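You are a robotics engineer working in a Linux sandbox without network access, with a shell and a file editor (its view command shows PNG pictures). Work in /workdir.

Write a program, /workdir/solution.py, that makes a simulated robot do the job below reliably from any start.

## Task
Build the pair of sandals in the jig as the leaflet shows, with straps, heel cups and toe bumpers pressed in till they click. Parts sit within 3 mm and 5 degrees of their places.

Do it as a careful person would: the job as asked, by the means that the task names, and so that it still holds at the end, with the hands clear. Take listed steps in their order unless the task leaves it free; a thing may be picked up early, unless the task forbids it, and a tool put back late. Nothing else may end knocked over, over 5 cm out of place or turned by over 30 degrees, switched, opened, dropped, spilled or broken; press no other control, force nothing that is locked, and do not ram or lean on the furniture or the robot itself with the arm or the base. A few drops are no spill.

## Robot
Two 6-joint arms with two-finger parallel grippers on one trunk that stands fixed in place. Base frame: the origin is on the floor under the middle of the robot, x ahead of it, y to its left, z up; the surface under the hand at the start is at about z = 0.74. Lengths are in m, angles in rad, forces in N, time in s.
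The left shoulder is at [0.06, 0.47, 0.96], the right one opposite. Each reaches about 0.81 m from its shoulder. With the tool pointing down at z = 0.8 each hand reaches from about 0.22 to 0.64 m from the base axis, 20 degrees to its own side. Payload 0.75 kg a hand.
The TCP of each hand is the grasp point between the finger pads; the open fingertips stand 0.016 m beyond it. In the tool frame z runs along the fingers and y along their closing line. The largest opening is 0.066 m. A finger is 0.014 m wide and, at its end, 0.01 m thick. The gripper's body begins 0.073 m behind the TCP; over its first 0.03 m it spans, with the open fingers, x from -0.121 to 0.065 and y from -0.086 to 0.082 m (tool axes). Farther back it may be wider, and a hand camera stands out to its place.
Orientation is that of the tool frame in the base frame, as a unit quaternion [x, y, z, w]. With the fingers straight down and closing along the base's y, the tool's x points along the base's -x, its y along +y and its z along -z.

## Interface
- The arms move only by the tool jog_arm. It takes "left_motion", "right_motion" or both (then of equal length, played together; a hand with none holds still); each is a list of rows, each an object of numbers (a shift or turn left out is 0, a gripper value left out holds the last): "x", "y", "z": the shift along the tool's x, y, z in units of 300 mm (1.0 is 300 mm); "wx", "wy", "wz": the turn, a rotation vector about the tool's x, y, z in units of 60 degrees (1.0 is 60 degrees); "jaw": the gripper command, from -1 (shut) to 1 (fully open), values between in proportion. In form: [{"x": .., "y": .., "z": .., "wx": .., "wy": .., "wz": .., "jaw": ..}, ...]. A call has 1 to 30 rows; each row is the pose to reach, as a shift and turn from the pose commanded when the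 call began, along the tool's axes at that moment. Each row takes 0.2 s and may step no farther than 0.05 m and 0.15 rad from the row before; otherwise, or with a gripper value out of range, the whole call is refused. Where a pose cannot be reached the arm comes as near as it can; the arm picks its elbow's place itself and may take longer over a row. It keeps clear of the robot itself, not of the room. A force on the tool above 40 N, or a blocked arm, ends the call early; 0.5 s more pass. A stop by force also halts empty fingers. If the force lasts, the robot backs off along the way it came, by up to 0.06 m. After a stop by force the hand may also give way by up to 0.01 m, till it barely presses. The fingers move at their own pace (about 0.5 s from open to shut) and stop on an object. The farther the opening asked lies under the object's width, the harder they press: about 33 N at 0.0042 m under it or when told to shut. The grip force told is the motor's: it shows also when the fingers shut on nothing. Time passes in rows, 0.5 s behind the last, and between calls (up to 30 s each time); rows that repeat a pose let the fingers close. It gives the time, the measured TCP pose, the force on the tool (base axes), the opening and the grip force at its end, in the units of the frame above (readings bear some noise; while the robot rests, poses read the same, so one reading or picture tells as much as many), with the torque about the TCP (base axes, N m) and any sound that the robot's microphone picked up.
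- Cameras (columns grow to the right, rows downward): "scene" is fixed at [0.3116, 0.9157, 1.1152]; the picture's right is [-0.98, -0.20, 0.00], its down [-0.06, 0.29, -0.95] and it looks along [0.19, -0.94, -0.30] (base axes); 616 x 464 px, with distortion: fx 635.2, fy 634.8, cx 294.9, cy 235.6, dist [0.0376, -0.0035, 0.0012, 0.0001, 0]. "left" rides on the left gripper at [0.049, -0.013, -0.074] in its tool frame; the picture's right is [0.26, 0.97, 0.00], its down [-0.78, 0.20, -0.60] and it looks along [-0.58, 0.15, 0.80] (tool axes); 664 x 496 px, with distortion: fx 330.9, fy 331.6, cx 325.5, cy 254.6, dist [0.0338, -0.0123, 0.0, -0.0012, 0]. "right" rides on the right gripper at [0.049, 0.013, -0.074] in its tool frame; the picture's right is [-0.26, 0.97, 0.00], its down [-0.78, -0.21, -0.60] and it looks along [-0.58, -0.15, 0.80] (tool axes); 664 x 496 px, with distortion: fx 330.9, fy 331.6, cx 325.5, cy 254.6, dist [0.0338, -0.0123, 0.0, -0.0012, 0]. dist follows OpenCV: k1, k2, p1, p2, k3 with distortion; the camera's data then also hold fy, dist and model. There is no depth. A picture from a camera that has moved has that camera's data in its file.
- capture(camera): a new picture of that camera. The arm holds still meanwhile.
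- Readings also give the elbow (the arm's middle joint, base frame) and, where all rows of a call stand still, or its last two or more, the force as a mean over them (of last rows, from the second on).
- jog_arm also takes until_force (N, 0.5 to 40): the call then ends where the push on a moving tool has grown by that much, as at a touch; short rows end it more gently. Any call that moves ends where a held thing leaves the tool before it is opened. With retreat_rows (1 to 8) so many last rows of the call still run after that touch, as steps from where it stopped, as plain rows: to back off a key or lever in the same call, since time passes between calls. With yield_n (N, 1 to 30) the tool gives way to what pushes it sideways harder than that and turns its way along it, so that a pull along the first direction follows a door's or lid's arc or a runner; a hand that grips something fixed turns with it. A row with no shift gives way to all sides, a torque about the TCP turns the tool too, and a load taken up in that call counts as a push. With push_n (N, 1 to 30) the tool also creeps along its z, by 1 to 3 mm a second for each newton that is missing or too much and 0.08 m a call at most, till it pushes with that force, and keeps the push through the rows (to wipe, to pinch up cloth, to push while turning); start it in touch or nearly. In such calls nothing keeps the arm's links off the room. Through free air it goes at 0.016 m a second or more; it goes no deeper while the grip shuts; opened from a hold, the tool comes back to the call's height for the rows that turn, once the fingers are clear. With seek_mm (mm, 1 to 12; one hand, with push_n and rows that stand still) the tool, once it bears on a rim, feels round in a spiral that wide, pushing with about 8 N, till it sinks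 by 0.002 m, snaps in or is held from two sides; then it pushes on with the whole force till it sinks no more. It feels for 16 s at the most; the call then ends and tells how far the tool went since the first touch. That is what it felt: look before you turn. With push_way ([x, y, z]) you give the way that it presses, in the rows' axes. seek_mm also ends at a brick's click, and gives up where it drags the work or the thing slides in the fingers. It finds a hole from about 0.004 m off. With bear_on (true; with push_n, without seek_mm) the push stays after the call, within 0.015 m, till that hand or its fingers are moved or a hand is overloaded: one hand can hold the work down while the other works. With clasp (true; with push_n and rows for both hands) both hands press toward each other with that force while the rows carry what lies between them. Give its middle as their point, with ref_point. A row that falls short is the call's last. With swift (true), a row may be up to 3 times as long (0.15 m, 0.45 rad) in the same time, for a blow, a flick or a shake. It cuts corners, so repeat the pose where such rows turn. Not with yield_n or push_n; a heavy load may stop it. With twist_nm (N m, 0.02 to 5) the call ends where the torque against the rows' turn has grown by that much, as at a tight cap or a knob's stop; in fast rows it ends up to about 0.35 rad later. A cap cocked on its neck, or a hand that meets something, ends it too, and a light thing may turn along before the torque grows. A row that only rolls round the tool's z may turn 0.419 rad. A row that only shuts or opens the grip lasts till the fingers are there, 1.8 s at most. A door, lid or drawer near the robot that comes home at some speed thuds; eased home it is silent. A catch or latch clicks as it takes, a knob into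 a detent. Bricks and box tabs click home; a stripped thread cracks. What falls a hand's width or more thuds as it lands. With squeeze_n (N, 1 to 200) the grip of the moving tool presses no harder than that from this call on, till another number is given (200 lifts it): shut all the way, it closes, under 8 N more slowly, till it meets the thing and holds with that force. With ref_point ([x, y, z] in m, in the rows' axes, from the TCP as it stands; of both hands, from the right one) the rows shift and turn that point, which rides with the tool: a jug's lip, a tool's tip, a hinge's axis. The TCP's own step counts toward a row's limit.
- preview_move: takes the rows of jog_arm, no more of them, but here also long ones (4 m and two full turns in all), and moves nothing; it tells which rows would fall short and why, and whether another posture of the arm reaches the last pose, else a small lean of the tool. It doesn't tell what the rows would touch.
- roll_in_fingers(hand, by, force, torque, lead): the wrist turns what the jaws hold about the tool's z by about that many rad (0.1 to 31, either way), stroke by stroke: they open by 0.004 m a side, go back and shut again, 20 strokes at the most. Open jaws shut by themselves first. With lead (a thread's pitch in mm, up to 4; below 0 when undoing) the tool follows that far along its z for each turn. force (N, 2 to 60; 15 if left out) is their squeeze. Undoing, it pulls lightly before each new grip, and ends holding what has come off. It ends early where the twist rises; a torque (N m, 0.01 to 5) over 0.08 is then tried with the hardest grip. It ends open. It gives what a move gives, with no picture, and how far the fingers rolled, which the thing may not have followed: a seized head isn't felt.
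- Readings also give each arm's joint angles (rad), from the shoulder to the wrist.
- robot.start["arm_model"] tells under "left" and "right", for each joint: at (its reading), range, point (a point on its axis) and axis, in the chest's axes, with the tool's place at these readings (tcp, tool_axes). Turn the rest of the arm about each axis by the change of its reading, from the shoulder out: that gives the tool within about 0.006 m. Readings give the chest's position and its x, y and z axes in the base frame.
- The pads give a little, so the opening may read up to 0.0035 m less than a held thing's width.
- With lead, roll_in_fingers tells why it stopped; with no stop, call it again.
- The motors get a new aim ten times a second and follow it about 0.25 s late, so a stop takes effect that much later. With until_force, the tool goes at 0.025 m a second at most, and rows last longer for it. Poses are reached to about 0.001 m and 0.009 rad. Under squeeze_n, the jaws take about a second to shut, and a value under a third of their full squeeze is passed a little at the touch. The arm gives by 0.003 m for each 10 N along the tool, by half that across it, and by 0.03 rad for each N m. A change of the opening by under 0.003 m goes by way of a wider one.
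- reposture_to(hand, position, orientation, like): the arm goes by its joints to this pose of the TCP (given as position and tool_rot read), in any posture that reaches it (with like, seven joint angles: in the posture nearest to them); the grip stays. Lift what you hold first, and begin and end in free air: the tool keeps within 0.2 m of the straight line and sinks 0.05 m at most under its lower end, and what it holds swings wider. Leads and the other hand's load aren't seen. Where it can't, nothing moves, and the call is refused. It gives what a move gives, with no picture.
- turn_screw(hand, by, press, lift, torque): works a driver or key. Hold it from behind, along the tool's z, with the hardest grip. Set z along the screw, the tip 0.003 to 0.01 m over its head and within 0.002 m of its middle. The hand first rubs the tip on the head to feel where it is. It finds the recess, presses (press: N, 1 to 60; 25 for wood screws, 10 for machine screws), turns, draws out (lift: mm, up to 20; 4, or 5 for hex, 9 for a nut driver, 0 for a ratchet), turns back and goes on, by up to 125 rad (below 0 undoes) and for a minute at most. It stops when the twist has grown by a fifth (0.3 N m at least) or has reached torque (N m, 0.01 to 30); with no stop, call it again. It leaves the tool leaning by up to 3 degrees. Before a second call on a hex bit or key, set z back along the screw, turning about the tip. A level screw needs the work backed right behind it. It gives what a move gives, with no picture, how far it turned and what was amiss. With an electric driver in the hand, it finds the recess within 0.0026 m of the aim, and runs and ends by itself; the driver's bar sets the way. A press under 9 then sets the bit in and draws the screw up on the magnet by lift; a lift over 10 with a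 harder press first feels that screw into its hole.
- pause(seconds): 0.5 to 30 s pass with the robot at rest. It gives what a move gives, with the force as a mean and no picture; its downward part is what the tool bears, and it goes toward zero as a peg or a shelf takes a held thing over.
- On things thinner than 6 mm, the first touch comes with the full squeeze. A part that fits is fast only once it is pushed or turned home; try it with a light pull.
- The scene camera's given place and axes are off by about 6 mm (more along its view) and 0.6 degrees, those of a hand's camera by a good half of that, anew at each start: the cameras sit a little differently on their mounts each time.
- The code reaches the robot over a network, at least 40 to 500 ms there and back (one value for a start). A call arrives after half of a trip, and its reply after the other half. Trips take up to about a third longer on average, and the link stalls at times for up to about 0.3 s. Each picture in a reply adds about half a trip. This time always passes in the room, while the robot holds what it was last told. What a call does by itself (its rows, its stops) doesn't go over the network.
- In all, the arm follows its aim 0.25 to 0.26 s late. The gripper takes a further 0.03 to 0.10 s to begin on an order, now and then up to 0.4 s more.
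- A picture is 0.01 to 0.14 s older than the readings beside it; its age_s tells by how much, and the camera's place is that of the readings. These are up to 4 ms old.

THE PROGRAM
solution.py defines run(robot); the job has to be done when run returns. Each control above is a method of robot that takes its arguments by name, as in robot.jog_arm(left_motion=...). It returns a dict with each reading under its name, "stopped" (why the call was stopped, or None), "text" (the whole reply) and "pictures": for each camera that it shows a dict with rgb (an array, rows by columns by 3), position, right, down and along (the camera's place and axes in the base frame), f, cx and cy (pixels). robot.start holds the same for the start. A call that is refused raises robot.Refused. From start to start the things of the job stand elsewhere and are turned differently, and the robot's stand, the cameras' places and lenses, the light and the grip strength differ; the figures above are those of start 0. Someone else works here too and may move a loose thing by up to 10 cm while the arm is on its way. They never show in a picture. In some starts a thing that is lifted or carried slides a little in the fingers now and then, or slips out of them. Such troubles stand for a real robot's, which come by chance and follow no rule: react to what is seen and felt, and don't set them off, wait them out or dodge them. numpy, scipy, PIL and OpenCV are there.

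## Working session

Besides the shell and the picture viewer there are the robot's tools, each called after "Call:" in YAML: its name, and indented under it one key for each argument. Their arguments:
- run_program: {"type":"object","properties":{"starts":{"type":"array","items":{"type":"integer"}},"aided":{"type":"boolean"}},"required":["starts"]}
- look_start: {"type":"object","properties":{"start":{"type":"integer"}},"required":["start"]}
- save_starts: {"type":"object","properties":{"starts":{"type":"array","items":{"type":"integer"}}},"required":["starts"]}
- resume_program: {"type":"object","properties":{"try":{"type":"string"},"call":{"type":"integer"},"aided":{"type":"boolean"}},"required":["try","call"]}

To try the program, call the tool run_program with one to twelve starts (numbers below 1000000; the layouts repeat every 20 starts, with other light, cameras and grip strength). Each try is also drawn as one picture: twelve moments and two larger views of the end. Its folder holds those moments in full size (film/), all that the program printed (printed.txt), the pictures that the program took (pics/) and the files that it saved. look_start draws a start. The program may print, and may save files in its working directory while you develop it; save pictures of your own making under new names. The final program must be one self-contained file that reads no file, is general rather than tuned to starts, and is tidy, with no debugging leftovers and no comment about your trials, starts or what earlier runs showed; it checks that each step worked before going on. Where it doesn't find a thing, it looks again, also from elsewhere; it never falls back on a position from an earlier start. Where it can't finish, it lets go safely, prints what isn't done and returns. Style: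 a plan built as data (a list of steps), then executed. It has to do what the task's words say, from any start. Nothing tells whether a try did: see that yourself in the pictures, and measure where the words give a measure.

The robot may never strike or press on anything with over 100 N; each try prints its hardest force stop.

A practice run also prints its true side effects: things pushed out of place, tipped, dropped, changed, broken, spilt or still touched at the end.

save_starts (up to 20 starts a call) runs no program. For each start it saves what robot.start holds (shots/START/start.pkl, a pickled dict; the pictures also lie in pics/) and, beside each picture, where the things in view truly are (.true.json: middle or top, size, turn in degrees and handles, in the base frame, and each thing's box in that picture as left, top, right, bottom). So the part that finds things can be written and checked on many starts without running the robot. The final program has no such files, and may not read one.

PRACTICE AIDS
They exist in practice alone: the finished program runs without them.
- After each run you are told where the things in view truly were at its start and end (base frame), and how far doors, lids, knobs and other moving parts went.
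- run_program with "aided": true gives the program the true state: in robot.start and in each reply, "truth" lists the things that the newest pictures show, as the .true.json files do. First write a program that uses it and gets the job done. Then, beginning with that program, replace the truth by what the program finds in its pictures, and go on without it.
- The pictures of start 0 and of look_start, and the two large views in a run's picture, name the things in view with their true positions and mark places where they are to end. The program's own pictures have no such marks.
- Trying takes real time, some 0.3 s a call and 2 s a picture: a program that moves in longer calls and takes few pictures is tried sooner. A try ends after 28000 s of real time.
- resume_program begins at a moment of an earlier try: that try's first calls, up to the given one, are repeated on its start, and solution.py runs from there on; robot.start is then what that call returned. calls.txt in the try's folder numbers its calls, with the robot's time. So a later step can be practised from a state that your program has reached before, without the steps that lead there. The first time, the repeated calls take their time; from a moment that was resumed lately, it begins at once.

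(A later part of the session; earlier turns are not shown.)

```bash
cd /workdir; cat src/d_picture.py; cat kin.py explore_lib.py; cat tmp/ld.py tmp/geo.py tmp/off.py tmp/montage.py
```

```text
# ---------------------------------------------------------------- pictures

HUES = {"red": (357, 11, 0.50, 1.1), "orange": (26, 11, 0.72, 1.1), "cork": (30, 12, 0.33, 0.74),
        "brown": (28, 12, 0.45, 0.90), "yellow": (49, 10, 0.55, 1.1), "green": (140, 27, 0.17, 0.75),
        "teal": (183, 14, 0.45, 1.1), "blue": (214, 13, 0.55, 1.1), "purple": (268, 20, 0.35, 1.1),
        "pink": (335, 15, 0.20, 0.62)}
FINGER = @finger@
Contour = namedtuple("Contour", "point pixel across colour rim doubt")


def ramp(value, zero, one):
    return np.clip((value - zero) / (one - zero), 0, 1)


def sample(image, pixels):
    pixels = pixels.astype(np.float32)
    return cv2.remap(image, pixels[..., 0], pixels[..., 1], cv2.INTER_LINEAR, borderMode=cv2.BORDER_REPLICATE)


def white_balance(rgb):
    """Gains that make the bench, the commonest nearly grey surface, grey."""
    pixels = rgb[::3, ::3].reshape(-1, 3).astype(float)
    pixels = pixels[(pixels.min(1) > 70) & (pixels.max(1) < 245)]
    gains = np.ones(3)
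    for limit in (0.25, 0.12, 0.06):
        balanced = pixels * gains
        grey = pixels[np.ptp(balanced, axis=1) < limit * balanced.max(1)]
        if len(grey) > 100:
            gains = 1 / np.median(grey / grey.mean(1, keepdims=True), 0)
    return gains


def finger_points(gap, side):
    """Corners of one finger in the tool frame: tip (2), outer edge, inner edge, knuckle (2)."""
    return (np.array(FINGER) * MM + [0, gap / 2, 0]) * [1, side, 1]


class Picture:
    def __init__(self, shot, gains):
        self.focus = np.array([shot["f"], shot.get("fy", shot["f"])])
        self.centre = np.array([shot["cx"], shot["cy"]])
        self.distortion = np.array(shot.get("dist", np.zeros(5)), float)
        self.rgb = cv2.GaussianBlur(np.float32(shot["rgb"] * gains), (0, 0), 0.6)
        self.size = np.array(self.rgb.shape[1::-1])
        self.hue, self.saturation, self.value = cv2.split(cv2.cvtColor(self.rgb, cv2.COLOR_RGB2HSV))
        light = self.rgb @ np.float32([0.3, 0.55, 0.15])
        self.channels = np.dstack([light, self.rgb[..., 0] - light, self.rgb[..., 2] - light])
        self.clear = np.ones(light.shape, np.float32)
        self.maps = {}

    def project(self, points):
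        """Pixels of points in the camera's frame."""
        flat = points[..., :2] / np.maximum(points[..., 2:], 1e-3)
        flat = flat / np.maximum(1, np.linalg.norm(flat, axis=-1, keepdims=True) / 2.2)
        k1, k2, p1, p2, k3 = self.distortion
        x, y = flat[..., 0], flat[..., 1]
        r = np.minimum(x * x + y * y, 2.0)
        skew = np.stack([2 * p1 * x * y + p2 * (r + 2 * x * x), p1 * (r + 2 * y * y) + 2 * p2 * x * y], -1)
        return (flat * (1 + r * (k1 + r * (k2 + r * k3)))[..., None] + skew) * self.focus + self.centre

    def slopes(self, points):
        """How the pixels of points change with the points: n x 2 x 3."""
        out = np.zeros((len(points), 2, 3))
        out[:, 0, 0] = out[:, 1, 1] = 1
        out[:, :, 2] = -points[:, :2] / points[:, 2:]
        return out * self.focus[:, None] / points[:, 2:, None]

    def rays(self, pixels):
        flat = (np.reshape(pixels, (-1, 2)) - self.centre) / self.focus
        flat = cv2.undistortPoints(flat[:, None], np.eye(3), self.distortion)[:, 0]
        return np.c_[flat, np.ones(len(flat))]

    def mask_fingers(self, mount, gap):
        covered = np.zeros(self.clear.shape, np.uint8)
        for side in (1, -1):
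            corners = apply(inverse(mount), finger_points(gap, side))
            for chosen in ((0, 1, 2, 3), (1, 3, 4, 5)):
                ends = corners[list(chosen)]
                points = np.concatenate([np.linspace(a, b, 12) for a, b in itertools.combinations(ends, 2)])
                cv2.fillConvexPoly(covered, cv2.convexHull(np.int32(self.project(points))), 1)
        self.clear = np.float32(1 - cv2.dilate(covered, np.ones((7, 7), np.uint8)))
        self.clear[[0, 1, -2, -1]] = self.clear[:, [0, 1, -2, -1]] = 0
        self.maps = {}

    def likeness(self, colour, blur=0):
        """Per pixel, from 0 to 1, how well it matches a colour."""
        if (colour, blur) not in self.maps:
            self.maps[colour, blur] = self.blurred(self.likeness(colour), blur) if blur else self.match(colour)
        return self.maps[colour, blur]

    def blurred(self, image, blur):
        weight = cv2.GaussianBlur(self.clear, (0, 0), blur)
        return cv2.GaussianBlur(image * self.clear, (0, 0), blur) / np.maximum(weight, 0.05)

    def match(self, colour):
        if colour in HUES:
            hue, spread, least, most = HUES[colour]
            off = abs((self.hue - hue + 180) % 360 - 180)
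            return (ramp(off, 1.4 * spread, 0.8 * spread) * ramp(self.saturation, least - 0.08, least + 0.04)
                    * ramp(self.saturation, most + 0.08, most - 0.02) * ramp(self.value, 12, 30))
        grey = (self.saturation < 0.15) & (self.clear > 0) & (self.value > 70)
        bench = np.median(self.value[grey]) if grey.sum() > 500 else 150
        if colour == "black":
            return ramp(self.value, 0.55 * bench, 0.38 * bench) * ramp(self.saturation, 0.45, 0.3)
        pale = ramp(self.saturation, 0.3, 0.17) * ramp(self.value, 40, 65)
        return pale * (ramp(self.value, 0.9 * bench, min(1.3 * bench, 250)) * 0.6 + 0.4) if colour == "white" else pale

    def contour(self, body, bodies, views, spacing=4.0):
        """The edge points of a body that can be seen; views holds each body's pose in the camera's frame."""
        view = views[body]
        eye = inverse(view)[:3, 3]
        distance = max(norm(np.clip(eye, *body.box) - eye), 0.06)
        edges = body.edges(eye, min(spacing * distance / self.focus[0] / MM, 4.0))
        points = apply(view, edges.point)
        pixels = self.project(points)
        keep = np.flatnonzero((points[:, 2] > 0.02) & np.all((pixels > 3) & (pixels < self.size - 4), 1))
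        keep = keep[self.clear[pixels[keep, 1].astype(int), pixels[keep, 0].astype(int)] > 0]
        for other in bodies:
            back = inverse(views[other])
            if len(keep) and self.may_hide(other, views[other], points[keep]):
                keep = keep[~other.hides(back[:3, 3], apply(back, points[keep]))]
        slopes = self.slopes(points[keep])
        along, outward = (np.einsum("nij,nj->ni", slopes, v[keep] @ view[:3, :3].T) for v in (edges.tangent, edges.normal))
        across = unit(along[:, ::-1] * [1, -1])
        across *= np.where(np.sum(across * outward, 1) < 0, -1, 1)[:, None]
        doubt = np.hypot(0.35, edges.doubt[keep] * self.focus[0] / points[keep, 2])
        return Contour(edges.point[keep], pixels[keep], across, edges.colour[keep], edges.rim[keep], doubt)

    @staticmethod
    def may_hide(body, view, points):
        middle = apply(view, body.middle)
        along = np.clip(points @ middle / np.sum(points * points, 1), 0, 1)
        return np.linalg.norm(along[:, None] * points - middle, axis=1).min() < body.radius

    def find_edges(self, contour, reach):
        """How far (px) along its normal each contour point meets a fitting edge, and how clear that is (0: none)."""
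        count = len(contour.pixel)
        if not count:
            return np.zeros(0), np.zeros(0)
        steps = np.arange(-2 * int(reach) - 7, 2 * int(reach) + 8) / 2
        pixels = contour.pixel[:, None] + steps[:, None] * contour.across[:, None]
        profile, clear = sample(self.channels, pixels), sample(self.clear, pixels)
        own = np.zeros(clear.shape, np.float32)
        for colour in set(contour.colour):
            chosen = contour.colour == colour
            own[chosen] = sample(self.likeness(colour), pixels[chosen])

        def at(values, offset):
            return values[:, 6 + offset:values.shape[1] - 6 + offset]

        change = at(profile, -2) - at(profile, 2)
        tint = np.linalg.norm(change * np.float32([0.5, 1.3, 1.3]), axis=2)
        white, black, peg = (contour.colour[:, None] == colour for colour in ("white", "black", "peg"))
        by_light = white | black | contour.rim[:, None]
        strength = np.where(by_light, np.where(black, -1, 1) * change[..., 0], tint)
        inside, outside = (at(own, -4) + at(own, -6)) / 2, np.minimum(at(own, 4), at(own, 6))
        score = np.sqrt(np.maximum(strength, 0)) * inside * np.where(by_light, 1, 1 - np.where(peg, 0.7, 0.9) * outside)
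        score *= (at(clear, -3) > 0.99) & (at(clear, 3) > 0.99) & (strength > 7)
        peak = (strength[:, 1:-1] >= strength[:, :-2]) & (strength[:, 1:-1] > strength[:, 2:])
        places, score = steps[7:-7], score[:, 1:-1] * peak
        best = np.argmax(score * np.exp(-(places / reach) ** 2), 1)
        rows = np.arange(count)
        before, top, after = (strength[rows, best + k] for k in range(3))
        fine = 0.25 * (before - after) / np.minimum(before - 2 * top + after, -1e-3)
        return places[best] + np.clip(fine, -0.25, 0.25), ramp(score[rows, best], 0.8, 4.0)

    def agreement(self, contour, pixels, blur):
        """For many placings of a contour (m x n x 2), how far its colours lie inside it rather than outside."""
        total = np.zeros(len(pixels))
        for colour in set(contour.colour) - {"peg", "brown"}:
            chosen = contour.colour == colour
            step, at = blur * contour.across[chosen], pixels[:, chosen]
            image = self.likeness(colour, blur * 0.7)
            total += np.sum((sample(image, at - step) - sample(image, at + step)) * sample(self.clear, at), 1)
        return total


import numpy as np
from scipy.spatial.transform import Rotation as Rot
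DOWN=np.array([[-1.,0,0],[0,1,0],[0,0,-1]])
def rz(a): c,s=np.cos(a),np.sin(a); return np.array([[c,-s,0],[s,c,0],[0,0,1.]])
def ry(a): c,s=np.cos(a),np.sin(a); return np.array([[c,0,s],[0,1.,0],[-s,0,c]])
def rx(a): c,s=np.cos(a),np.sin(a); return np.array([[1.,0,0],[0,c,-s],[0,s,c]])
def Rz(a): return rz(np.radians(a))
def Ry(a): return ry(np.radians(a))
def Rx(a): return rx(np.radians(a))
SG={'left':-1,'right':1}
LT=0.1997
def shoulder(h): return np.array([0.06,-0.47*SG[h],0.96])
def fk(h,q):
    s=SG[h]
    R=rz(s*q[0])@ry(q[1]); p=shoulder(h)+R@[0.06,0,0.3]
    R=R@ry(q[2]); p=p+R@[0,0,0.3]
    R=R@rz(s*q[3])@ry(q[4]); p=p+R@[0,0,LT]
    return p,R@rz(s*q[5])
def ik(h,p,R):
    s=SG[h]; w=np.array(p)-R[:,2]*LT-shoulder(h)
    a=np.arctan2(w[1],w[0]); r=np.hypot(w[0],w[1]); d=np.linalg.norm(w)
    l1=np.hypot(.06,.3); l2=.3; o=np.arctan2(.06,.3)
    c=(d*d-l1*l1-l2*l2)/(2*l1*l2)
    if abs(c)>1: return None
    e=np.arccos(c)
    q2=np.arctan2(r,w[2])-np.arctan2(l2*np.sin(e),l1+l2*np.cos(e))-o
    q3=e+o
    M=(rz(a)@ry(q2+q3)).T@R
    q5=np.arccos(np.clip(M[2,2],-1,1)); q4=np.arctan2(M[1,2],M[0,2]); q6=np.arctan2(M[2,1],-M[2,0])
    return np.array([s*a,q2,q3,s*q4,q5,s*q6])
def q6(r,h): return np.delete(np.array(r[h+'_joint angles']),2)
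def jac(h,q):
    p,R=fk(h,q); J=np.zeros((6,6))
    for i in range(6):
        d=np.array(q,float); d[i]+=1e-6; p2,R2=fk(h,d); W=R2@R.T
        J[:3,i]=(p2-p)*1e6; J[3:,i]=np.array([W[2,1],W[0,2],W[1,0]])*1e6
    return J
import numpy as np, pickle, time
from scipy.spatial.transform import Rotation as Rot
DOWN=np.array([[-1.,0,0],[0,1,0],[0,0,-1]])
def Rz(a): return Rot.from_euler('z',a,degrees=True).as_matrix()
def Ry(a): return Rot.from_euler('y',a,degrees=True).as_matrix()
def Rx(a): return Rot.from_euler('x',a,degrees=True).as_matrix()
class X:
    def __init__(s,robot):
        s.r=robot; s.last=robot.start; s.log=[]
        s.cmd={h:s.pose(h) for h in('left','right')}
        s.jaw={'left':1,'right':1}
    def pose(s,h):
        return np.array(s.last[h+'_position']),Rot.from_quat(s.last[h+'_tool_rot']).as_matrix()
    def rows(s,h,p,R,jaw=None,step=0.04,ang=0.12,n=None,hold=0):
        p0,R0=s.cmd[h]
        d=R0.T@(np.array(p)-p0); w=Rot.from_matrix(R0.T@R).as_rotvec()
        if n is None: n=max(1,int(np.ceil(max(np.linalg.norm(d)/step,np.linalg.norm(w)/ang))))
        if jaw is not None: s.jaw[h]=jaw
        out=[]
        for k in list(range(1,n+1))+[n]*hold:
            a=d*k/n/0.3; b=w*k/n/(np.pi/3)
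            out.append(dict(x=a[0],y=a[1],z=a[2],wx=b[0],wy=b[1],wz=b[2],jaw=s.jaw[h]))
        return [{k:float(v) for k,v in o.items()} for o in out]
    def move(s,h,p,R,jaw=None,step=0.04,n=None,hold=0,**kw):
        rows=s.rows(h,p,R,jaw,step,n=n,hold=hold)
        r=s.r.jog_arm(**{h+'_motion':rows},**kw)
        s.last=r; s.cmd[h]=(np.array(p,float),R)
        q,Q=s.pose(h)
        print(h,'t',r['time'],'err mm',np.round((q-p)*1e3,1),'deg',np.round(Rot.from_matrix(Q@R.T).as_rotvec(degrees=True),2),'F',r[h+'_contact_force'],'gap',r[h+'_finger_gap'],'stop',r['stopped'],list(r.get('pictures',{})))
        s.log.append(('move',h,s.cmd[h],{k:v for k,v in r.items() if k!='pictures'}))
        return r
    def cap(s,c,tag=''):
        r=s.r.capture(camera=c)
        s.log.append(('cap',c,tag,dict(s.cmd),r,dict(s.last,pictures=None)))
        return r
    def save(s):
        pickle.dump(s.log,open('log.pkl','wb'))
    def rep(s,h,p,R):
        r=s.r.reposture_to(hand=h,position=[float(v) for v in p],orientation=[float(v) for v in Rot.from_matrix(R).as_quat()])
        s.last=r; s.cmd[h]=(np.array(p,float),R)
        s.log.append(('move',h,s.cmd[h],{k:v for k,v in r.items() if k!='pictures'}))
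        return r
    def go(s,h,p,R,**kw):
        q=ik(h,p,R)
        if q is None or q[2]<0.4:
            print('unreachable',h,p); return None
        return s.move(h,p,R,**kw)
    OFF={'left':np.array([-0.0143,0.0184,-0.032,0.0207,0.0516,-0.0586]),'right':np.array([0.0277,0.0086,-0.011,-0.0708,0.0075,0.0094])}
    def true(s,h): return fk(h,q6(s.last,h)+s.OFF[h])
    def to(s,h,p,R,it=2,jaw=None,step=0.03,**kw):
        if not hasattr(s,'bias'): s.bias={'left':np.array([0,.012,.005,0,0,0]),'right':np.array([0,.012,.005,0,0,0])}
        D=np.array([.006,.011,.005,.002,.001,.006])
        qt=ik(h,p,R)
        if qt is None: print('unreach',p); return
        qt=qt-s.OFF[h]
        for k in range(it):
            e=qt-q6(s.last,h); sg=np.where(abs(e)>0.002,np.sign(e),0)
            qc=qt-s.bias[h]+D*sg
            rows=s.rows(h,*fk(h,qc),jaw,step,hold=1)
            r=s.r.jog_arm(**{h+'_motion':rows},**kw); s.last=r; s.cmd[h]=fk(h,qc)
            s.log.append(('move',h,s.cmd[h],{k:v for k,v in r.items() if k!='pictures'}))
            if r['stopped'] or 'reach' in r['text']: print('STOP',r['text']); s.cmd[h]=s.pose(h); break
            s.bias[h]+=0.6*abs(sg)*(q6(r,h)-qt)
        a,A=s.true(h)
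        print(h,r['time'],'to',np.round(p,3),'err',np.round((a-p)*1e3,1),np.round(Rot.from_matrix(A@R.T).as_rotvec(degrees=True),1),'F',r[h+'_contact_force'],'gap',r[h+'_finger_gap'],r[h+'_finger_force'],[k for k in r if 'sound' in k or 'hear' in k])
    def grip(s,h,jaw,**kw):
        return s.move(h,*s.cmd[h],jaw=jaw,n=1,hold=3,**kw)
import pickle,sys,cv2
sys.path.insert(0,'/workdir'); sys.path.insert(0,'/workdir/tmp')
from kin import *
from montage import *
np.set_printoptions(precision=4,suppress=True,linewidth=170)
def caps(run):
    L=pickle.load(open(f'/workdir/runs/{run}/log.pkl','rb'))
    out=[]
    for l in L:
        if l[0]=='cap':
            p=l[4]['pictures'][l[1]]; out.append(dict(p,cam=l[1],last=l[5],cmd=l[3],bgr=p['rgb'][:,:,::-1].copy()))
    return out
from ld import *
from scipy.optimize import least_squares
def K(c): return np.array([[c['f'],0,c['cx']],[0,c['fy'],c['cy']],[0,0,1.]])
def campose(c):
    R=np.array([c['right'],c['down'],c['along']]).T
    return np.array(c['position']),Rot.from_matrix(R).as_matrix()
def proj(c,pose,P):
    p,R=pose; X=(np.asarray(P)-p)@R
    x=X[...,0]/X[...,2];y=X[...,1]/X[...,2]; k1,k2,p1,p2,_=c['dist']; r=x*x+y*y; d=1+k1*r+k2*r*r
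    return np.stack([c['f']*(x*d+2*p1*x*y+p2*(r+2*x*x))+c['cx'],c['fy']*(y*d+p1*(r+2*y*y)+2*p2*x*y)+c['cy']],-1)
def back(c,pose,uv,z):
    n=cv2.undistortPoints(np.array(uv,float).reshape(-1,1,2),K(c),np.array(c['dist'],float)).reshape(-1,2)
    d=np.c_[n,np.ones(len(n))]@pose[1].T
    return pose[0]+d*((z-pose[0][2])/d[:,2])[:,None]
def ortho(c,pose,x0,x1,y0,y1,z,res=0.00025):
    xs=np.arange(x0,x1,res); ys=np.arange(y1,y0,-res)
    G=np.stack(np.broadcast_arrays(xs[None,:],ys[:,None],z),-1)
    uv=proj(c,pose,G).astype(np.float32)
    return cv2.remap(c['bgr'],uv[...,0],uv[...,1],cv2.INTER_CUBIC)
CAL={'left':np.array([-0.0143,0.0184,-0.032,0.0207,0.0516,-0.0586,0.0049,0.0007,-0.005,-0.0013,0.0037,0.003]),'right':np.array([0.0277,0.0086,-0.011,-0.0708,0.0075,0.0094,-0.0009,0.0017,-0.0012,-0.0002,-0.0019,-0.0016])}
MT={'left':(np.array([0.0486,-0.012,-0.0741]),Rot.from_rotvec([-31.1902,-24.0123,72.3634],degrees=True).as_matrix()),'right':(np.array([0.049,0.0122,-0.0739]),Rot.from_rotvec([-25.6776,-33.4051,100.8525],degrees=True).as_matrix())}
def calpose(c):
    h=c['cam'];x=CAL[h];p,R=fk(h,q6(c['last'],h)+x[:6]); return p+R@(MT[h][0]+x[6:9]),R@MT[h][1]@Rot.from_rotvec(x[9:]).as_matrix()
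def grid(im,x0,y1,res,step=0.01):
    im=im.copy()
    for k in range(-200,200):
        u=int(round((k*step-x0)/res)); v=int(round((y1-k*step)/res))
        if 0<=u<im.shape[1]: im[::4,u]=(255,0,255) if k%5==0 else (255,200,0); cv2.putText(im,str(int(round(k*step*1000))),(u+2,12),0,0.35,(0,0,255))
        if 0<=v<im.shape[0]: im[v,::4]=(255,0,255) if k%5==0 else (255,200,0); cv2.putText(im,str(int(round(k*step*1000))),(2,v-2),0,0.35,(0,0,255))
    return im
def inbody(pose,b):
    R=Rz(b[2]); return R.T@(pose[0]-[b[0],b[1],0]),R.T@pose[1]
from geo import *
import build,params,time
def T(S,pr): return S.pose(pr[0],pr[1])
def draw(S,pic,cons,meas=None,scale=1):
    im=np.clip(pic.rgb[...,::-1],0,255).astype(np.uint8).copy()
    im[(pic.clear==0)]=im[(pic.clear==0)]//2+np.uint8([50,0,0])
    im=cv2.resize(im,None,fx=scale,fy=scale,interpolation=cv2.INTER_CUBIC)
    for k,c in enumerate(cons):
        for j,(p,n) in enumerate(zip(c.pixel,c.across)):
            a=tuple(np.int32(((p+.5)*scale-.5)*16))
            if meas is not None and meas[k][1][j]>0:
                cv2.line(im,a,tuple(np.int32(((p+n*meas[k][0][j]+.5)*scale-.5)*16)),(255,255,0),1,cv2.LINE_AA,4)
                cv2.circle(im,a,12,(255,0,255),-1,cv2.LINE_AA,4)
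            else: cv2.circle(im,a,12,(0,0,255) if meas is not None else (255,0,255),-1,cv2.LINE_AA,4)
    return im
KINDS=['outsole','footbed','shank','heel cushion','ball cushion','heel cup','toe bumper','instep strap','middle strap','toe strap']
def bodies(S):
    B={(k,s):S.Body(k,s,S.part_prisms(k,s)) for k in KINDS for s in(1,-1)}
    B['jig',0]=S.Body('jig',0,S.jig_prisms()); B['rack',0]=S.Body('rack',0,S.rack_prisms())
    return B
def poses0(S):
    W={('jig',0):S.pose([.46,-.05,.74]),('rack',0):S.pose([.64,-.05,.74])}
    for k,s,x,y,a in [('outsole',1,.4872,.1397,-3.75),('footbed',1,.4448,.2502,-9.64),('outsole',-1,.482,-.233,-4.1),('footbed',-1,.48,-.3581,9.2),('heel cushion',1,.517,.38,15),('ball cushion',1,.579,.366,7),('shank',1,.464,.372,-29),('heel cushion',-1,.343,-.425,29),('ball cushion',-1,.455,-.483,1),('shank',-1,.467,-.441,24)]:
        W[k,s]=S.pose([x,y,.74],Rz(a))
    for k in KINDS[5:]:
        for s in(1,-1): W[k,s]=W['rack',0]@S.rack_place(k,s)
    return W
import cv2,sys,numpy as np
def mont(files,cols,scale=1.0,out='tmp/m.png',labels=None):
    ims=[cv2.imread(f) if isinstance(f,str) else f for f in files]
    ims=[cv2.resize(i,None,fx=scale,fy=scale,interpolation=cv2.INTER_AREA if scale<1 else cv2.INTER_CUBIC) for i in ims]
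    h=max(i.shape[0] for i in ims);w=max(i.shape[1] for i in ims)
    rows=(len(ims)+cols-1)//cols
    M=np.zeros((rows*h,cols*w,3),np.uint8)
    for k,i in enumerate(ims):
        i=i.copy()
        if labels: cv2.putText(i,str(labels[k]),(5,18),0,0.6,(0,255,255),2)
        M[k//cols*h:k//cols*h+i.shape[0],k%cols*w:k%cols*w+i.shape[1]]=i
    cv2.imwrite(out,M)
```

View /workdir/start0/pics/000_scene.png

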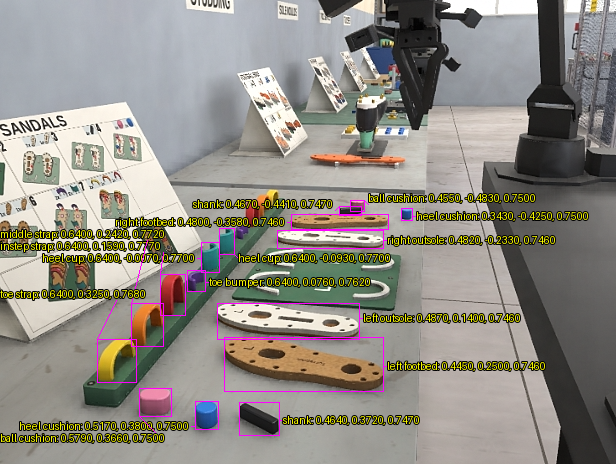

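```bash
cd /workdir; cat tmp/ba1.py; cat solution.py | sed -n '/def run/,$p'; cat runs/004_start0/printed.txt | head -120; cat runs/004_start0/calls.txt | head -20
```

```text
from geo import *
C=caps('003_start0')
# initial holes in sole frame (left), mm
px=np.array([[799,131],[824,89],[821,175],[998,84],[996,188],[1081,73],[1078,208],[1165,82],[1163,218],[1254,119],[1253,203],[1278,161]],float)
w=np.c_[0.35+(px[:,0]-675)*0.0004,0.19-px[:,1]*0.0004]
c0=(w[0]+w[-1])/2; a=np.arctan2(*(w[-1]-w[0])[::-1])
H=((w-c0)@rz(a)[:2,:2]); H*=0.186/ (H[-1,0]-H[0,0])

soles=[(0.487,0.14,-4,1),(0.445,0.25,-10,1),(0.482,-0.233,-4,-1),(0.48,-0.358,10,-1)]
def world(H,s): return np.c_[(H*[1,s[3]])@rz(np.radians(s[2]))[:2,:2].T+s[:2],np.full(len(H),0.752)]
obs=[]
for i,c in enumerate(C):
    for k,s in enumerate(soles):
        if (c['cam']=='left')!=(s[3]>0): continue
        res=0.00025; x0,y1=s[0]-0.14,s[1]+0.08
        o=ortho(c,campose(c),x0,x0+0.28,y1-0.16,y1,0.752,res)
        g=cv2.GaussianBlur(o[...,2].astype(np.float32),(0,0),1)
        bg=cv2.morphologyEx(g,cv2.MORPH_CLOSE,cv2.getStructuringElement(2,(41,41)))
        bg=cv2.medianBlur(o[...,2],61).astype(np.float32)
        m=(g<0.8*bg).astype(np.uint8)
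        B=[]
        for ct in cv2.findContours(m,cv2.RETR_LIST,cv2.CHAIN_APPROX_NONE)[0]:
            if len(ct)<40: continue
            (cx,cy),(d1,d2),_=cv2.fitEllipse(ct)
            if 19<d1 and d2<34 and d2/d1<1.3 and cv2.contourArea(ct)>0.92*np.pi/4*d1*d2: B.append((x0+cx*res,y1-cy*res))
        if len(B)<4: continue
        B=np.array(B); W=world(H,s)[:,:2]
        best=None
        for b in B:
            for ww in W:
                t=b-ww
                if np.linalg.norm(t)>0.03: continue
                d=np.linalg.norm(W[:,None]+t-B[None],axis=2); sc=np.maximum(0,1-d.min(1)/0.009).sum()
                if best is None or sc>best[0]: best=(sc,d)
        if best is None: continue
        d=best[1]; ok=np.where(d.min(1)<0.008)[0]
        if len(ok)<4: continue
        for j in ok:
            obs.append((i,k,j,*proj(c,campose(c),np.r_[B[d[j].argmin()],0.752])))
obs=np.array(obs); ids=[int(i) for i in np.unique(obs[:,0]) if (obs[:,0]==i).sum()>=6]
obs=obs[np.isin(obs[:,0],ids)]
print(len(obs),ids)
def unpack(x):
    Hh=x[:24].reshape(12,2); S=[(s[0]+d[0],s[1]+d[1],s[2]+np.degrees(d[2]),s[3]) for s,d in zip(soles,x[24:36].reshape(4,3))]
    P={}
    for n,i in enumerate(ids):
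        p,R=campose(C[i]); d=x[36+6*n:42+6*n]; P[i]=(p+d[:3],Rot.from_rotvec(d[3:]).as_matrix()@R)
    return Hh,S,P
def f(x):
    Hh,S,P=unpack(x); W=np.array([world(Hh,s) for s in S]); r=[]
    for i in ids:
        o=obs[obs[:,0]==i]; r.append((proj(C[i],P[i],W[o[:,1].astype(int),o[:,2].astype(int)])-o[:,3:]).ravel())
    r+=[(x[24:36].reshape(4,3)/[.0003,.0003,.005]).ravel()*.1,[(Hh[-1,0]-Hh[0,0]-.186)*1e4,(Hh[3,0]-Hh[4,0]+Hh[5,0]-Hh[6,0]+Hh[7,0]-Hh[8,0])*1e4],(x[36:].reshape(-1,6)/[.02,.02,.02,.1,.1,.1]).ravel()*.3]
    return np.concatenate(r)
x=np.r_[(H@rz(np.radians(2.3))[:2,:2]).ravel(),np.zeros(12+6*len(ids))]
s=least_squares(f,x,x_scale='jac',method='lm',max_nfev=3000)
r=f(s.x)[:2*len(obs)]; print('med',np.median(abs(r)),r.std())
Hh,S,P=unpack(s.x); print(Hh*1e3,np.array(S))
for i in ids:
    c=C[i];h=c['cam'];p,R=campose(c); pt,Rt=fk(h,q6(c['last'],h)); dR=P[i][1]@R.T
    tcp=P[i][0]+dR@(pt-p)
    if 0:print(i,h,(obs[:,0]==i).sum(),'tcp err',np.round((tcp-pt)*1e3,1),'rot',np.round(Rot.from_matrix(dR).as_rotvec(degrees=True),2),np.round(q6(c['last'],h),2))
pickle.dump((Hh,S,P),open('/workdir/tmp/ba1.pkl','wb'))
def run(robot):
    x=X(robot)
    x.to('left',[0.40,0.25,0.95],DOWN,1)
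    # finger pictures over the table
    x.to('right',[0.38,-0.30,0.90],DOWN,1)
    for j in (1,0.5,0,-0.5,-1):
        x.grip('left',j); x.cap('left','gap'); x.grip('right',j); x.cap('right','gap')
    # press test on the jig plate with shut fingers
    R=Ry(-20)@DOWN
    x.to('right',[0.45,-0.06,0.80],R,2)
    x.to('right',[0.45,-0.06,0.77],R,3); x.cap('right','hover')
    x.log.append(('mark','press'))
    p,Q=x.cmd['right']
    for dz in list(range(4,45,4)):
        r=x.move('right',p-[0,0,dz/1000],Q,hold=1); print(q6(r,'right'),np.round(x.true('right')[0]*1e3,1))
        if r['stopped']: print(r['text']); break
        if dz in(16,28,40): x.cap('right','press')
    x.move('right',p-[0,0,0.024],Q,hold=1)
    for d in [(0,4),(0,8),(0,12),(0,16),(0,24),(0,0),(0,-12),(0,0),(4,0),(8,0),(12,0),(16,0),(0,0),(-12,0)]:
        r=x.move('right',p+np.array([d[0],d[1],-24])/1000,Q,hold=1); print(d,q6(r,'right'),np.round(x.true('right')[0]*1e3,1))
    x.move('right',p+[0,0,0.04],Q)
    x.to('right',[0.45,-0.12,0.87],R,1,jaw=1)
    x.log.append(('mark','pick'))
    for name,xx,y,zg,t,w in (('cup',0.647,-0.093,0.787,38,0.047),('bumper',0.634,-0.176,0.772,25,0.044),('instep',0.64,-0.259,0.782,20,0.049),('toe',0.64,-0.425,0.770,20,0.061)):
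        R=Ry(-t)@DOWN; p=np.array([xx,y,zg])-R[:,2]*0.010
        x.to('right',p+[-0.03,0,0.06],R,1,jaw=1)
        x.to('right',p+[-0.01,0,0.03],R,3); x.cap('right',name+' hover')
        x.to('right',p,R,3); x.cap('right',name+' at')
        x.grip('right',-1); x.cap('right',name+' grip')
        x.to('right',p+[0,0,0.012],R,1);x.to('right',p+[0,0,0.035],R,1); x.cap('right',name+' lifted')
        x.to('right',[0.46,-0.09,0.87],R,1); x.cap('right',name+' shown')
        x.to('left',[0.44,0.0,0.87],Rz(-65)@Ry(-35)@DOWN,1,jaw=1); x.cap('left',name+' side')
        x.to('left',[0.40,0.15,0.93],Rz(-20)@Ry(-15)@DOWN,1)
        x.to('right',[0.55,y,0.86],R,1)
        x.to('right',p+[0,0,0.024],R,4); x.cap('right',name+' back')
        x.to('right',p+[0,0,0.012],R,1);x.to('right',p,R,1); x.cap('right',name+' in')
        x.grip('right',1)
        x.to('right',p+[-0.02,0,0.05],R,1)
    x.save()
left 2.1 to [0.4  0.25 0.95] err [ 1.5 -1.2  4. ] [-0.9 -0.4 -0.1] F [-0.7, 0.1, 0.7] gap 0.066 0.1 []
right 4.4 to [ 0.38 -0.3   0.9 ] err [2.2 2.1 7.7] [ 0.8 -0.6 -0.1] F [3.3, 2.6, -0.5] gap 0.066 0.1 []
left t 6.9 err mm [-1.4 -1.5  3.6] deg [-0.5   0.17 -0.28] F [-3.1, 1.5, -1.4] gap 0.066 stop None []
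right t 8.7 err mm [-0.8  2.8 -1.7] deg [0.15 0.55 0.02] F [2.1, 1.6, -0.2] gap 0.066 stop None []
left t 10.8 err mm [ 1.2 -0.1  3. ] deg [-0.5  -0.06 -0.39] F [-0.9, 0.1, 0.3] gap 0.0502 stop None []
right t 13.0 err mm [-1.7  3.  -0.5] deg [0.15 0.55 0.02] F [2.0, 2.4, -0.8] gap 0.0501 stop None []
left t 15.1 err mm [-1.2 -1.   2.3] deg [-0.28  0.4  -0.27] F [-3.3, 1.1, -0.2] gap 0.0329 stop None []
right t 17.2 err mm [-2.   2.8 -0.4] deg [0.15 0.55 0.02] F [2.4, 1.4, -0.5] gap 0.0328 stop None []
left t 20.2 err mm [-0.4  0.   6.3] deg [-0.4   0.4  -0.16] F [-3.1, 1.5, -1.0] gap 0.017 stop None []
right t 22.3 err mm [-2.2  2.6 -0.3] deg [ 0.14  0.55 -0.1 ] F [0.5, 0.5, -0.4] gap 0.017 stop None []
left t 24.5 err mm [ 0.1 -0.1  6.7] deg [-0.39  0.28 -0.16] F [-0.8, 0.1, 0.1] gap 0.0 stop None []
right t 26.6 err mm [-1.9  2.7 -0.1] deg [ 0.37  0.55 -0.21] F [1.5, 2.0, -0.8] gap 0.0 stop None []
right 31.0 to [ 0.45 -0.06  0.8 ] err [ 2.  -1.7 -0.1] [-0.1 -0.   0. ] F [-3.2, -3.3, 1.2] gap 0.0 26.0 []
right 34.7 to [ 0.45 -0.06  0.77] err [ 0.2 -0.6 -0.6] [ 0.1  0.2 -0.3] F [-0.1, -0.1, -0.9] gap 0.0 25.8 []
right t 36.1 err mm [-0.7  0.5  1. ] deg [0.22 0.12 0.26] F [-0.9, -0.8, 1.2] gap 0.0 stop None []
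[ 0.876  0.841  1.278 -0.295  0.824  1.122] [450.9 -58.9 769.7]
right t 37.2 err mm [0.5 1.8 4.8] deg [ 0.45 -0.13  0.17] F [-1.5, -0.5, 1.6] gap 0.0 stop None []
[ 0.876  0.845  1.278 -0.297  0.815  1.127] [451.4 -58.  767.8]
right t 38.4 err mm [0.5 2.1 3.4] deg [ 0.28 -0.01 -0.2 ] F [-1.6, -2.7, 1.4] gap 0.0 stop None []
[ 0.876  0.855  1.278 -0.302  0.81   1.134] [451.2 -59.  762.5]
right t 39.6 err mm [0.6 2.2 7.3] deg [ 0.26 -0.12 -0.09] F [-4.9, -6.3, 6.9] gap 0.0 stop None []
[ 0.878  0.855  1.278 -0.305  0.81   1.138] [450.8 -58.4 762.6]
right t 41.1 err mm [ 0.6  2.2 11.1] deg [ 0.13 -0.23  0.  ] F [-7.2, -7.3, 11.7] gap 0.0 stop None []
[ 0.878  0.855  1.278 -0.307  0.81   1.14 ] [451.  -58.5 762.7]
right t 42.2 err mm [ 0.7  2.3 15. ] deg [ 0.12 -0.35 -0.  ] F [-12.1, -12.9, 18.4] gap 0.0 stop None []
[ 0.878  0.857  1.278 -0.311  0.81   1.143] [451.3 -59.1 761.8]
right t 43.4 err mm [ 0.7  2.3 18.9] deg [ 0.01 -0.46 -0.02] F [-13.3, -14.0, 22.0] gap 0.0 stop None []
[ 0.88   0.857  1.278 -0.314  0.81   1.145] [450.8 -58.5 761.9]
right t 44.9 err mm [ 0.2 -1.1 22.6] deg [ 0.01 -0.46 -0.02] F [-16.8, -18.9, 28.4] gap 0.0 stop None []
[ 0.88   0.857  1.276 -0.316  0.81   1.147] [451.5 -58.  762.6]
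right t 46.1 err mm [ 0.5  3.7 26.8] deg [ 0.32 -0.83  0.14] F [1.6, 1.0, -0.4] gap 0.0 stop stopped in row 2 (right hand): the force on the tool passed its limit at 40 N (the readings are from after the stop); the commanded pose is now the measured one []
[ 0.883  0.859  1.274 -0.319  0.805  1.15 ] [451.2 -55.9 762.4]
time: 46.1
left_position: [0.4043, 0.2491, 0.9538]
left_tool_rot: [-0.018, 1.0, -0.007, 0.022]
left_contact_force: [-1.3, 0.0, -0.6]
left_torque: [-0.01, -0.01, 0.01]
left_finger_gap: 0.0
left_finger_force: 25.8
left_joint angles: [0.578, 0.185, 0.0, 1.688, -0.012, 1.227, 0.616]
left_elbow: [0.1542, 0.4079, 1.2431]
right_position: [0.4532, -0.0625, 0.7616]
right_tool_rot: [0.034, 0.986, 0.02, 0.16]
right_contact_force: [1.6, 1.0, -0.4]
right_torque: [0.06, 0.01, 0.01]
right_finger_gap: 0.0
right_finger_force: 0.0
right_joint angles: [0.883, 0.859, 0.0, 1.274, -0.319, 0.805, 1.15]
right_elbow: [0.2307, -0.2643, 1.1127]
right joints allow a turn about the tool's z of: [1.92, -4.189]
chest position: [-0.0004, -0.0, 0.9604]
chest axes: [[1.0, 0.0001, 0.0], [-0.0001, 1.0, 0.0], [0.0, 0.0, 1.0]]
stops so far: 1, the hardest at 40 N
stopped in row 2 (right hand): the force on the tool passed its limit at 40 N (the readings are from after the stop); the commanded pose is now the measured one
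right t 47.2 err mm [-2.   0.2 17.2] deg [-0.42 -0.32 -0.2 ] F [3.9, 5.1, -2.4] gap 0.0 stop None []
right t 48.3 err mm [-0.6 -3.9 19.4] deg [-0.5  -0.2  -0.44] F [-1.2, -1.8, -1.4] gap 0.0 stop None []
(0, 4) [ 0.883  0.85   1.269 -0.314  0.836  1.148] [450.3 -58.5 767.8]
right t 49.5 err mm [ 1.3 -4.3 22.9] deg [-0.27 -0.55 -0.53] F [-2.6, -3.7, 0.1] gap 0.0 stop None []
(0, 8) [ 0.885  0.85   1.253 -0.314  0.846  1.148] [452.1 -55.2 772.3]
right t 50.6 err mm [ 1.9 -1.1 30.7] deg [ 0.18 -0.7  -0.46] F [-2.8, -5.4, 0.9] gap 0.0 stop None []
(0, 12) [ 0.89   0.853  1.227 -0.307  0.862  1.145] [452.8 -49.2 777.7]
right t 51.7 err mm [ 1.9 -1.4 28.8] deg [ 0.09 -0.58 -0.59] F [-3.2, -5.3, 1.8] gap 0.0 stop None []
(0, 16) [ 0.894  0.866  1.201 -0.304  0.876  1.145] [453.4 -45.1 777.6]
right t 52.9 err mm [ 1.8 -0.8 29.5] deg [ 0.17 -0.7  -0.35] F [-4.5, -4.3, 1.8] gap 0.0 stop None []
(0, 24) [ 0.904  0.888  1.159 -0.302  0.897  1.145] [453.  -37.1 777.1]
right t 54.0 err mm [-0.9  0.6 17. ] deg [-0.39  0.15 -0.3 ] F [3.8, 4.8, -3.3] gap 0.0 stop None []
(0, 0) [ 0.881  0.855  1.269 -0.307  0.833  1.143] [449.9 -59.1 764.7]
right t 55.2 err mm [-2.4  0.3 18.1] deg [-0.39  0.15 -0.3 ] F [3.6, 4.2, -3.2] gap 0.0 stop None []
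(0, -12) [ 0.867  0.824  1.328 -0.312  0.801  1.138] [449.7 -70.4 765.8]
right t 56.4 err mm [ 2.5 -0.4 30.4] deg [ 0.27 -0.59 -0.22] F [-3.2, -4.0, 1.3] gap 0.0 stop None []
(0, 0) [ 0.876  0.824  1.285 -0.311  0.829  1.138] [453.  -60.2 777.7]
right t 57.5 err mm [-0.8  1.6 28.9] deg [ 0.25 -0.57 -0.1 ] F [-2.4, -3.2, 0.3] gap 0.0 stop None []
(4, 0) [ 0.876  0.834  1.267 -0.307  0.836  1.133] [454.6 -57.9 777.1]
right t 58.7 err mm [-1.5  2.1 30.1] deg [ 0.23 -0.58  0.01] F [-4.3, -4.3, 0.3] gap 0.0 stop None []
(8, 0) [ 0.873  0.84   1.253 -0.304  0.843  1.122] [457.1 -57.3 777.6]
right t 59.8 err mm [-1.8  2.2 29. ] deg [ 0.25 -0.57 -0.1 ] F [-4.5, -5.0, 0.4] gap 0.0 stop None []
(12, 0) [ 0.867  0.85   1.236 -0.3    0.85   1.114] [460.9 -57.7 776.7]
right t 61.0 err mm [-1.7  2.7 30.6] deg [ 0.23 -0.58  0.01] F [-3.4, -4.8, 2.1] gap 0.0 stop None []
(16, 0) [ 0.862  0.857  1.218 -0.295  0.857  1.103] [464.7 -56.9 777.7]
right t 62.1 err mm [ 0.4 -1.3 18.3] deg [-0.68  0.04  0.  ] F [4.3, 5.6, -2.7] gap 0.0 stop None []
(0, 0) [ 0.878  0.853  1.267 -0.307  0.834  1.133] [451.7 -59.6 766.4]
right t 63.3 err mm [ 0.3 -2.2 17.6] deg [-0.68  0.04  0.  ] F [4.8, 4.7, -1.8] gap 0.0 stop None []
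(-12, 0) [ 0.894  0.827  1.321 -0.318  0.813  1.161] [439.8 -61.1 766.1]
right t 64.6 err mm [-5.4 -1.1 13.7] deg [-0.91  0.27  0.08] F [-1.1, 0.4, -2.1] gap 0.0 stop None []
right 66.2 to [ 0.45 -0.12  0.87] err [ 2.9  0.4 26. ] [ 0.4 -0.7 -0.7] F [3.7, 3.6, -1.1] gap 0.066 0.1 []
right 68.4 to [ 0.611 -0.093  0.855] err [-2.8 -0.6  6. ] [-0.3  0.5  0.5] F [-7.2, -4.0, 0.6] gap 0.066 0.0 []
right 72.0 to [ 0.631 -0.093  0.825] err [-0.3 -0.6  0.2] [-0.1  0.1 -0.1] F [-3.1, -2.6, 0.8] gap 0.066 0.0 []
right 76.2 to [ 0.641 -0.093  0.795] err [0.7 0.2 0.4] [ 0.1 -0.2 -0.1] F [3.4, 3.2, 0.1] gap 0.066 0.1 []
right t 78.3 err mm [ 0.4 -1.2 24.8] deg [ 0.06  0.33 -0.53] F [-5.7, -4.7, 1.3] gap 0.0462 stop None []
right 79.8 to [ 0.641 -0.093  0.807] err [-0.8  0.9 -5.6] [-0.1  0.3 -0.1] F [8.7, 7.6, -4.3] gap 0.0462 33.1 []
right 81.0 to [ 0.641 -0.093  0.83 ] err [-1.3 -0.2 -1.9] [-0.3  0.4 -0.3] F [5.8, 5.6, -2.9] gap 0.0462 33.2 []
right 83.8 to [ 0.46 -0.09  0.87] err [-5.5  6.9  6.8] [ 0.5 -0.2  1.3] F [2.9, 4.7, -2.3] gap 0.0462 32.9 []
left 87.4 to [0.44 0.   0.87] err [3.8 1.4 7.5] [ 0.3 -0.2 -0.3] F [-3.3, 6.4, 1.3] gap 0.0657 0.1 []
left 90.3 to [0.4  0.15 0.93] err [-0.5 -3.5  5.5] [-0.6  0.1 -0.4] F [3.3, -3.4, -0.8] gap 0.0661 0.1 []
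right 92.0 to [ 0.55  -0.093  0.86 ] err [ 1.5 -4.5  0.8] [ 0.1 -0.1 -0.4] F [-5.5, -3.9, 0.3] gap 0.0462 33.0 []
right 97.3 to [ 0.641 -0.093  0.819] err [ 0.9 -1.   1.4] [-0.1  0.1 -0.3] F [0.7, 0.0, -0.6] gap 0.0462 32.7 []
right 98.8 to [ 0.641 -0.093  0.807] err [-1.5  0.8 -4.3] [-0.1  0.   0.3] F [-2.8, -4.0, 1.6] gap 0.0462 32.6 []
right 99.9 to [ 0.641 -0.093  0.795] err [-0.5  1.3  0.1] [-0.1 -0.1  0.4] F [-7.9, -6.1, 2.2] gap 0.0462 32.1 []
right t 102.0 err mm [-1.1  3.5 30.7] deg [ 0.39 -0.28 -0.17] F [-4.1, -3.4, 1.2] gap 0.0658 stop None []
right 103.5 to [ 0.621 -0.093  0.845] err [ 0.6  3.  -6.4] [-0.2  0.3  0.1] F [8.9, 6.2, -1.6] gap 0.0658 0.1 []
right 105.3 to [ 0.6   -0.176  0.841] err [ 2.2 -4.   0.4] [ 0.1  0.  -0.6] F [6.5, 4.1, -2.1] gap 0.0658 0.0 []
right 109.0 to [ 0.62  -0.176  0.811] err [-0.  -1.3  0.1] [-0.2  0.2 -0.1] F [-6.7, -3.2, 1.1] gap 0.0658 0.0 []
right 113.0 to [ 0.63  -0.176  0.781] err [2.9 1.4 5.6] [ 0.3 -0.5 -0.2] F [0.5, 0.3, 0.9] gap 0.0658 0.1 []
right t 115.1 err mm [-2.5  5.6 27.5] deg [ 0.52 -0.12  0.29] F [-2.5, -1.5, 1.1] gap 0.043 stop None []
right 116.6 to [ 0.63  -0.176  0.793] err [ 1.4  0.9 -6.5] [-0.  -0.1  0.1] F [10.7, 6.1, -5.0] gap 0.043 32.9 []
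right 117.7 to [ 0.63  -0.176  0.816] err [-3.5 -0.6 -4.2] [-0.5  0.9 -0.3] F [7.1, 4.0, -2.1] gap 0.043 33.0 []
right 120.4 to [ 0.46 -0.09  0.87] err [0.1 5.3 5.8] [ 0.1 -0.3  0.5] F [5.0, 5.7, -2.0] gap 0.043 32.9 []
left 123.3 to [0.44 0.   0.87] err [0.1 0.4 1.3] [0.  0.2 0.6] F [-2.7, 5.0, 2.4] gap 0.0661 0.0 []
left 126.0 to [0.4  0.15 0.93] err [ 1.  -1.6  1.3] [-0.4  0.1 -0.5] F [3.7, -3.1, -0.8] gap 0.0661 0.1 []
right 128.0 to [ 0.55  -0.176  0.86 ] err [ 0.2 -4.   1.5] [ 0.3  0.  -0.3] F [-4.6, -3.1, 1.3] gap 0.043 33.0 []
right 133.2 to [ 0.63  -0.176  0.805] err [1.4 0.7 0.7] [ 0.1 -0.3  0. ] F [3.8, 2.0, 0.4] gap 0.043 32.8 []
right 134.6 to [ 0.63  -0.176  0.793] err [2.8 1.5 9.8] [ 0.5 -1.1  0.2] F [-0.7, 0.0, 12.0] gap 0.043 32.8 []
right 135.8 to [ 0.63  -0.176  0.781] err [ 7.7  2.3 21.5] [ 1.1 -2.3  0. ] F [-7.1, -5.3, 17.9] gap 0.043 32.7 []
right t 138.0 err mm [ 3.1  2.8 32.7] deg [ 0.79 -1.11 -0.44] F [0.4, 0.1, 4.4] gap 0.0656 stop None []
right 139.3 to [ 0.61  -0.176  0.831] err [ -5.1  -0.5 -20.3] [-1.1  2.   0.1] F [5.6, 4.3, -0.8] gap 0.0657 0.1 []
right 141.0 to [ 0.607 -0.259  0.851] err [ 0.2 -3.4 -6.8] [ 0.1  0.9 -0.6] F [7.0, 3.1, -1.6] gap 0.0657 0.0 []
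right 144.7 to [ 0.627 -0.259  0.821] err [-0.3 -0.8  0.6] [-0.1  0.1 -0.1] F [-1.5, -0.4, 0.3] gap 0.0657 0.1 []
right 148.6 to [ 0.637 -0.259  0.791] err [-1.   0.4 -3.7] [-0.   0.1  0.1] F [5.0, 2.1, -1.4] gap 0.0657 0.2 []
right t 150.8 err mm [-2.8  3.6 23.4] deg [ 0.69  0.03 -0.23] F [2.7, 1.0, -0.3] gap 0.0467 stop None []
right 152.3 to [ 0.637 -0.259  0.803] err [-0.9  1.2 -2.1] [0.1 0.2 0.1] F [1.9, 1.4, -4.2] gap 0.0467 33.2 []
1 2.1 s jog_arm
2 4.4 s jog_arm
3 6.9 s jog_arm
4 7.1 s capture
5 8.7 s jog_arm
6 8.9 s capture
7 10.8 s jog_arm
8 11.1 s capture
9 13.0 s jog_arm
10 13.2 s capture
11 15.1 s jog_arm
12 15.3 s capture
13 17.2 s jog_arm
14 17.4 s capture
15 20.2 s jog_arm
16 20.4 s capture
17 22.3 s jog_arm
18 22.5 s capture
19 24.5 s jog_arm
20 24.7 s capture
```

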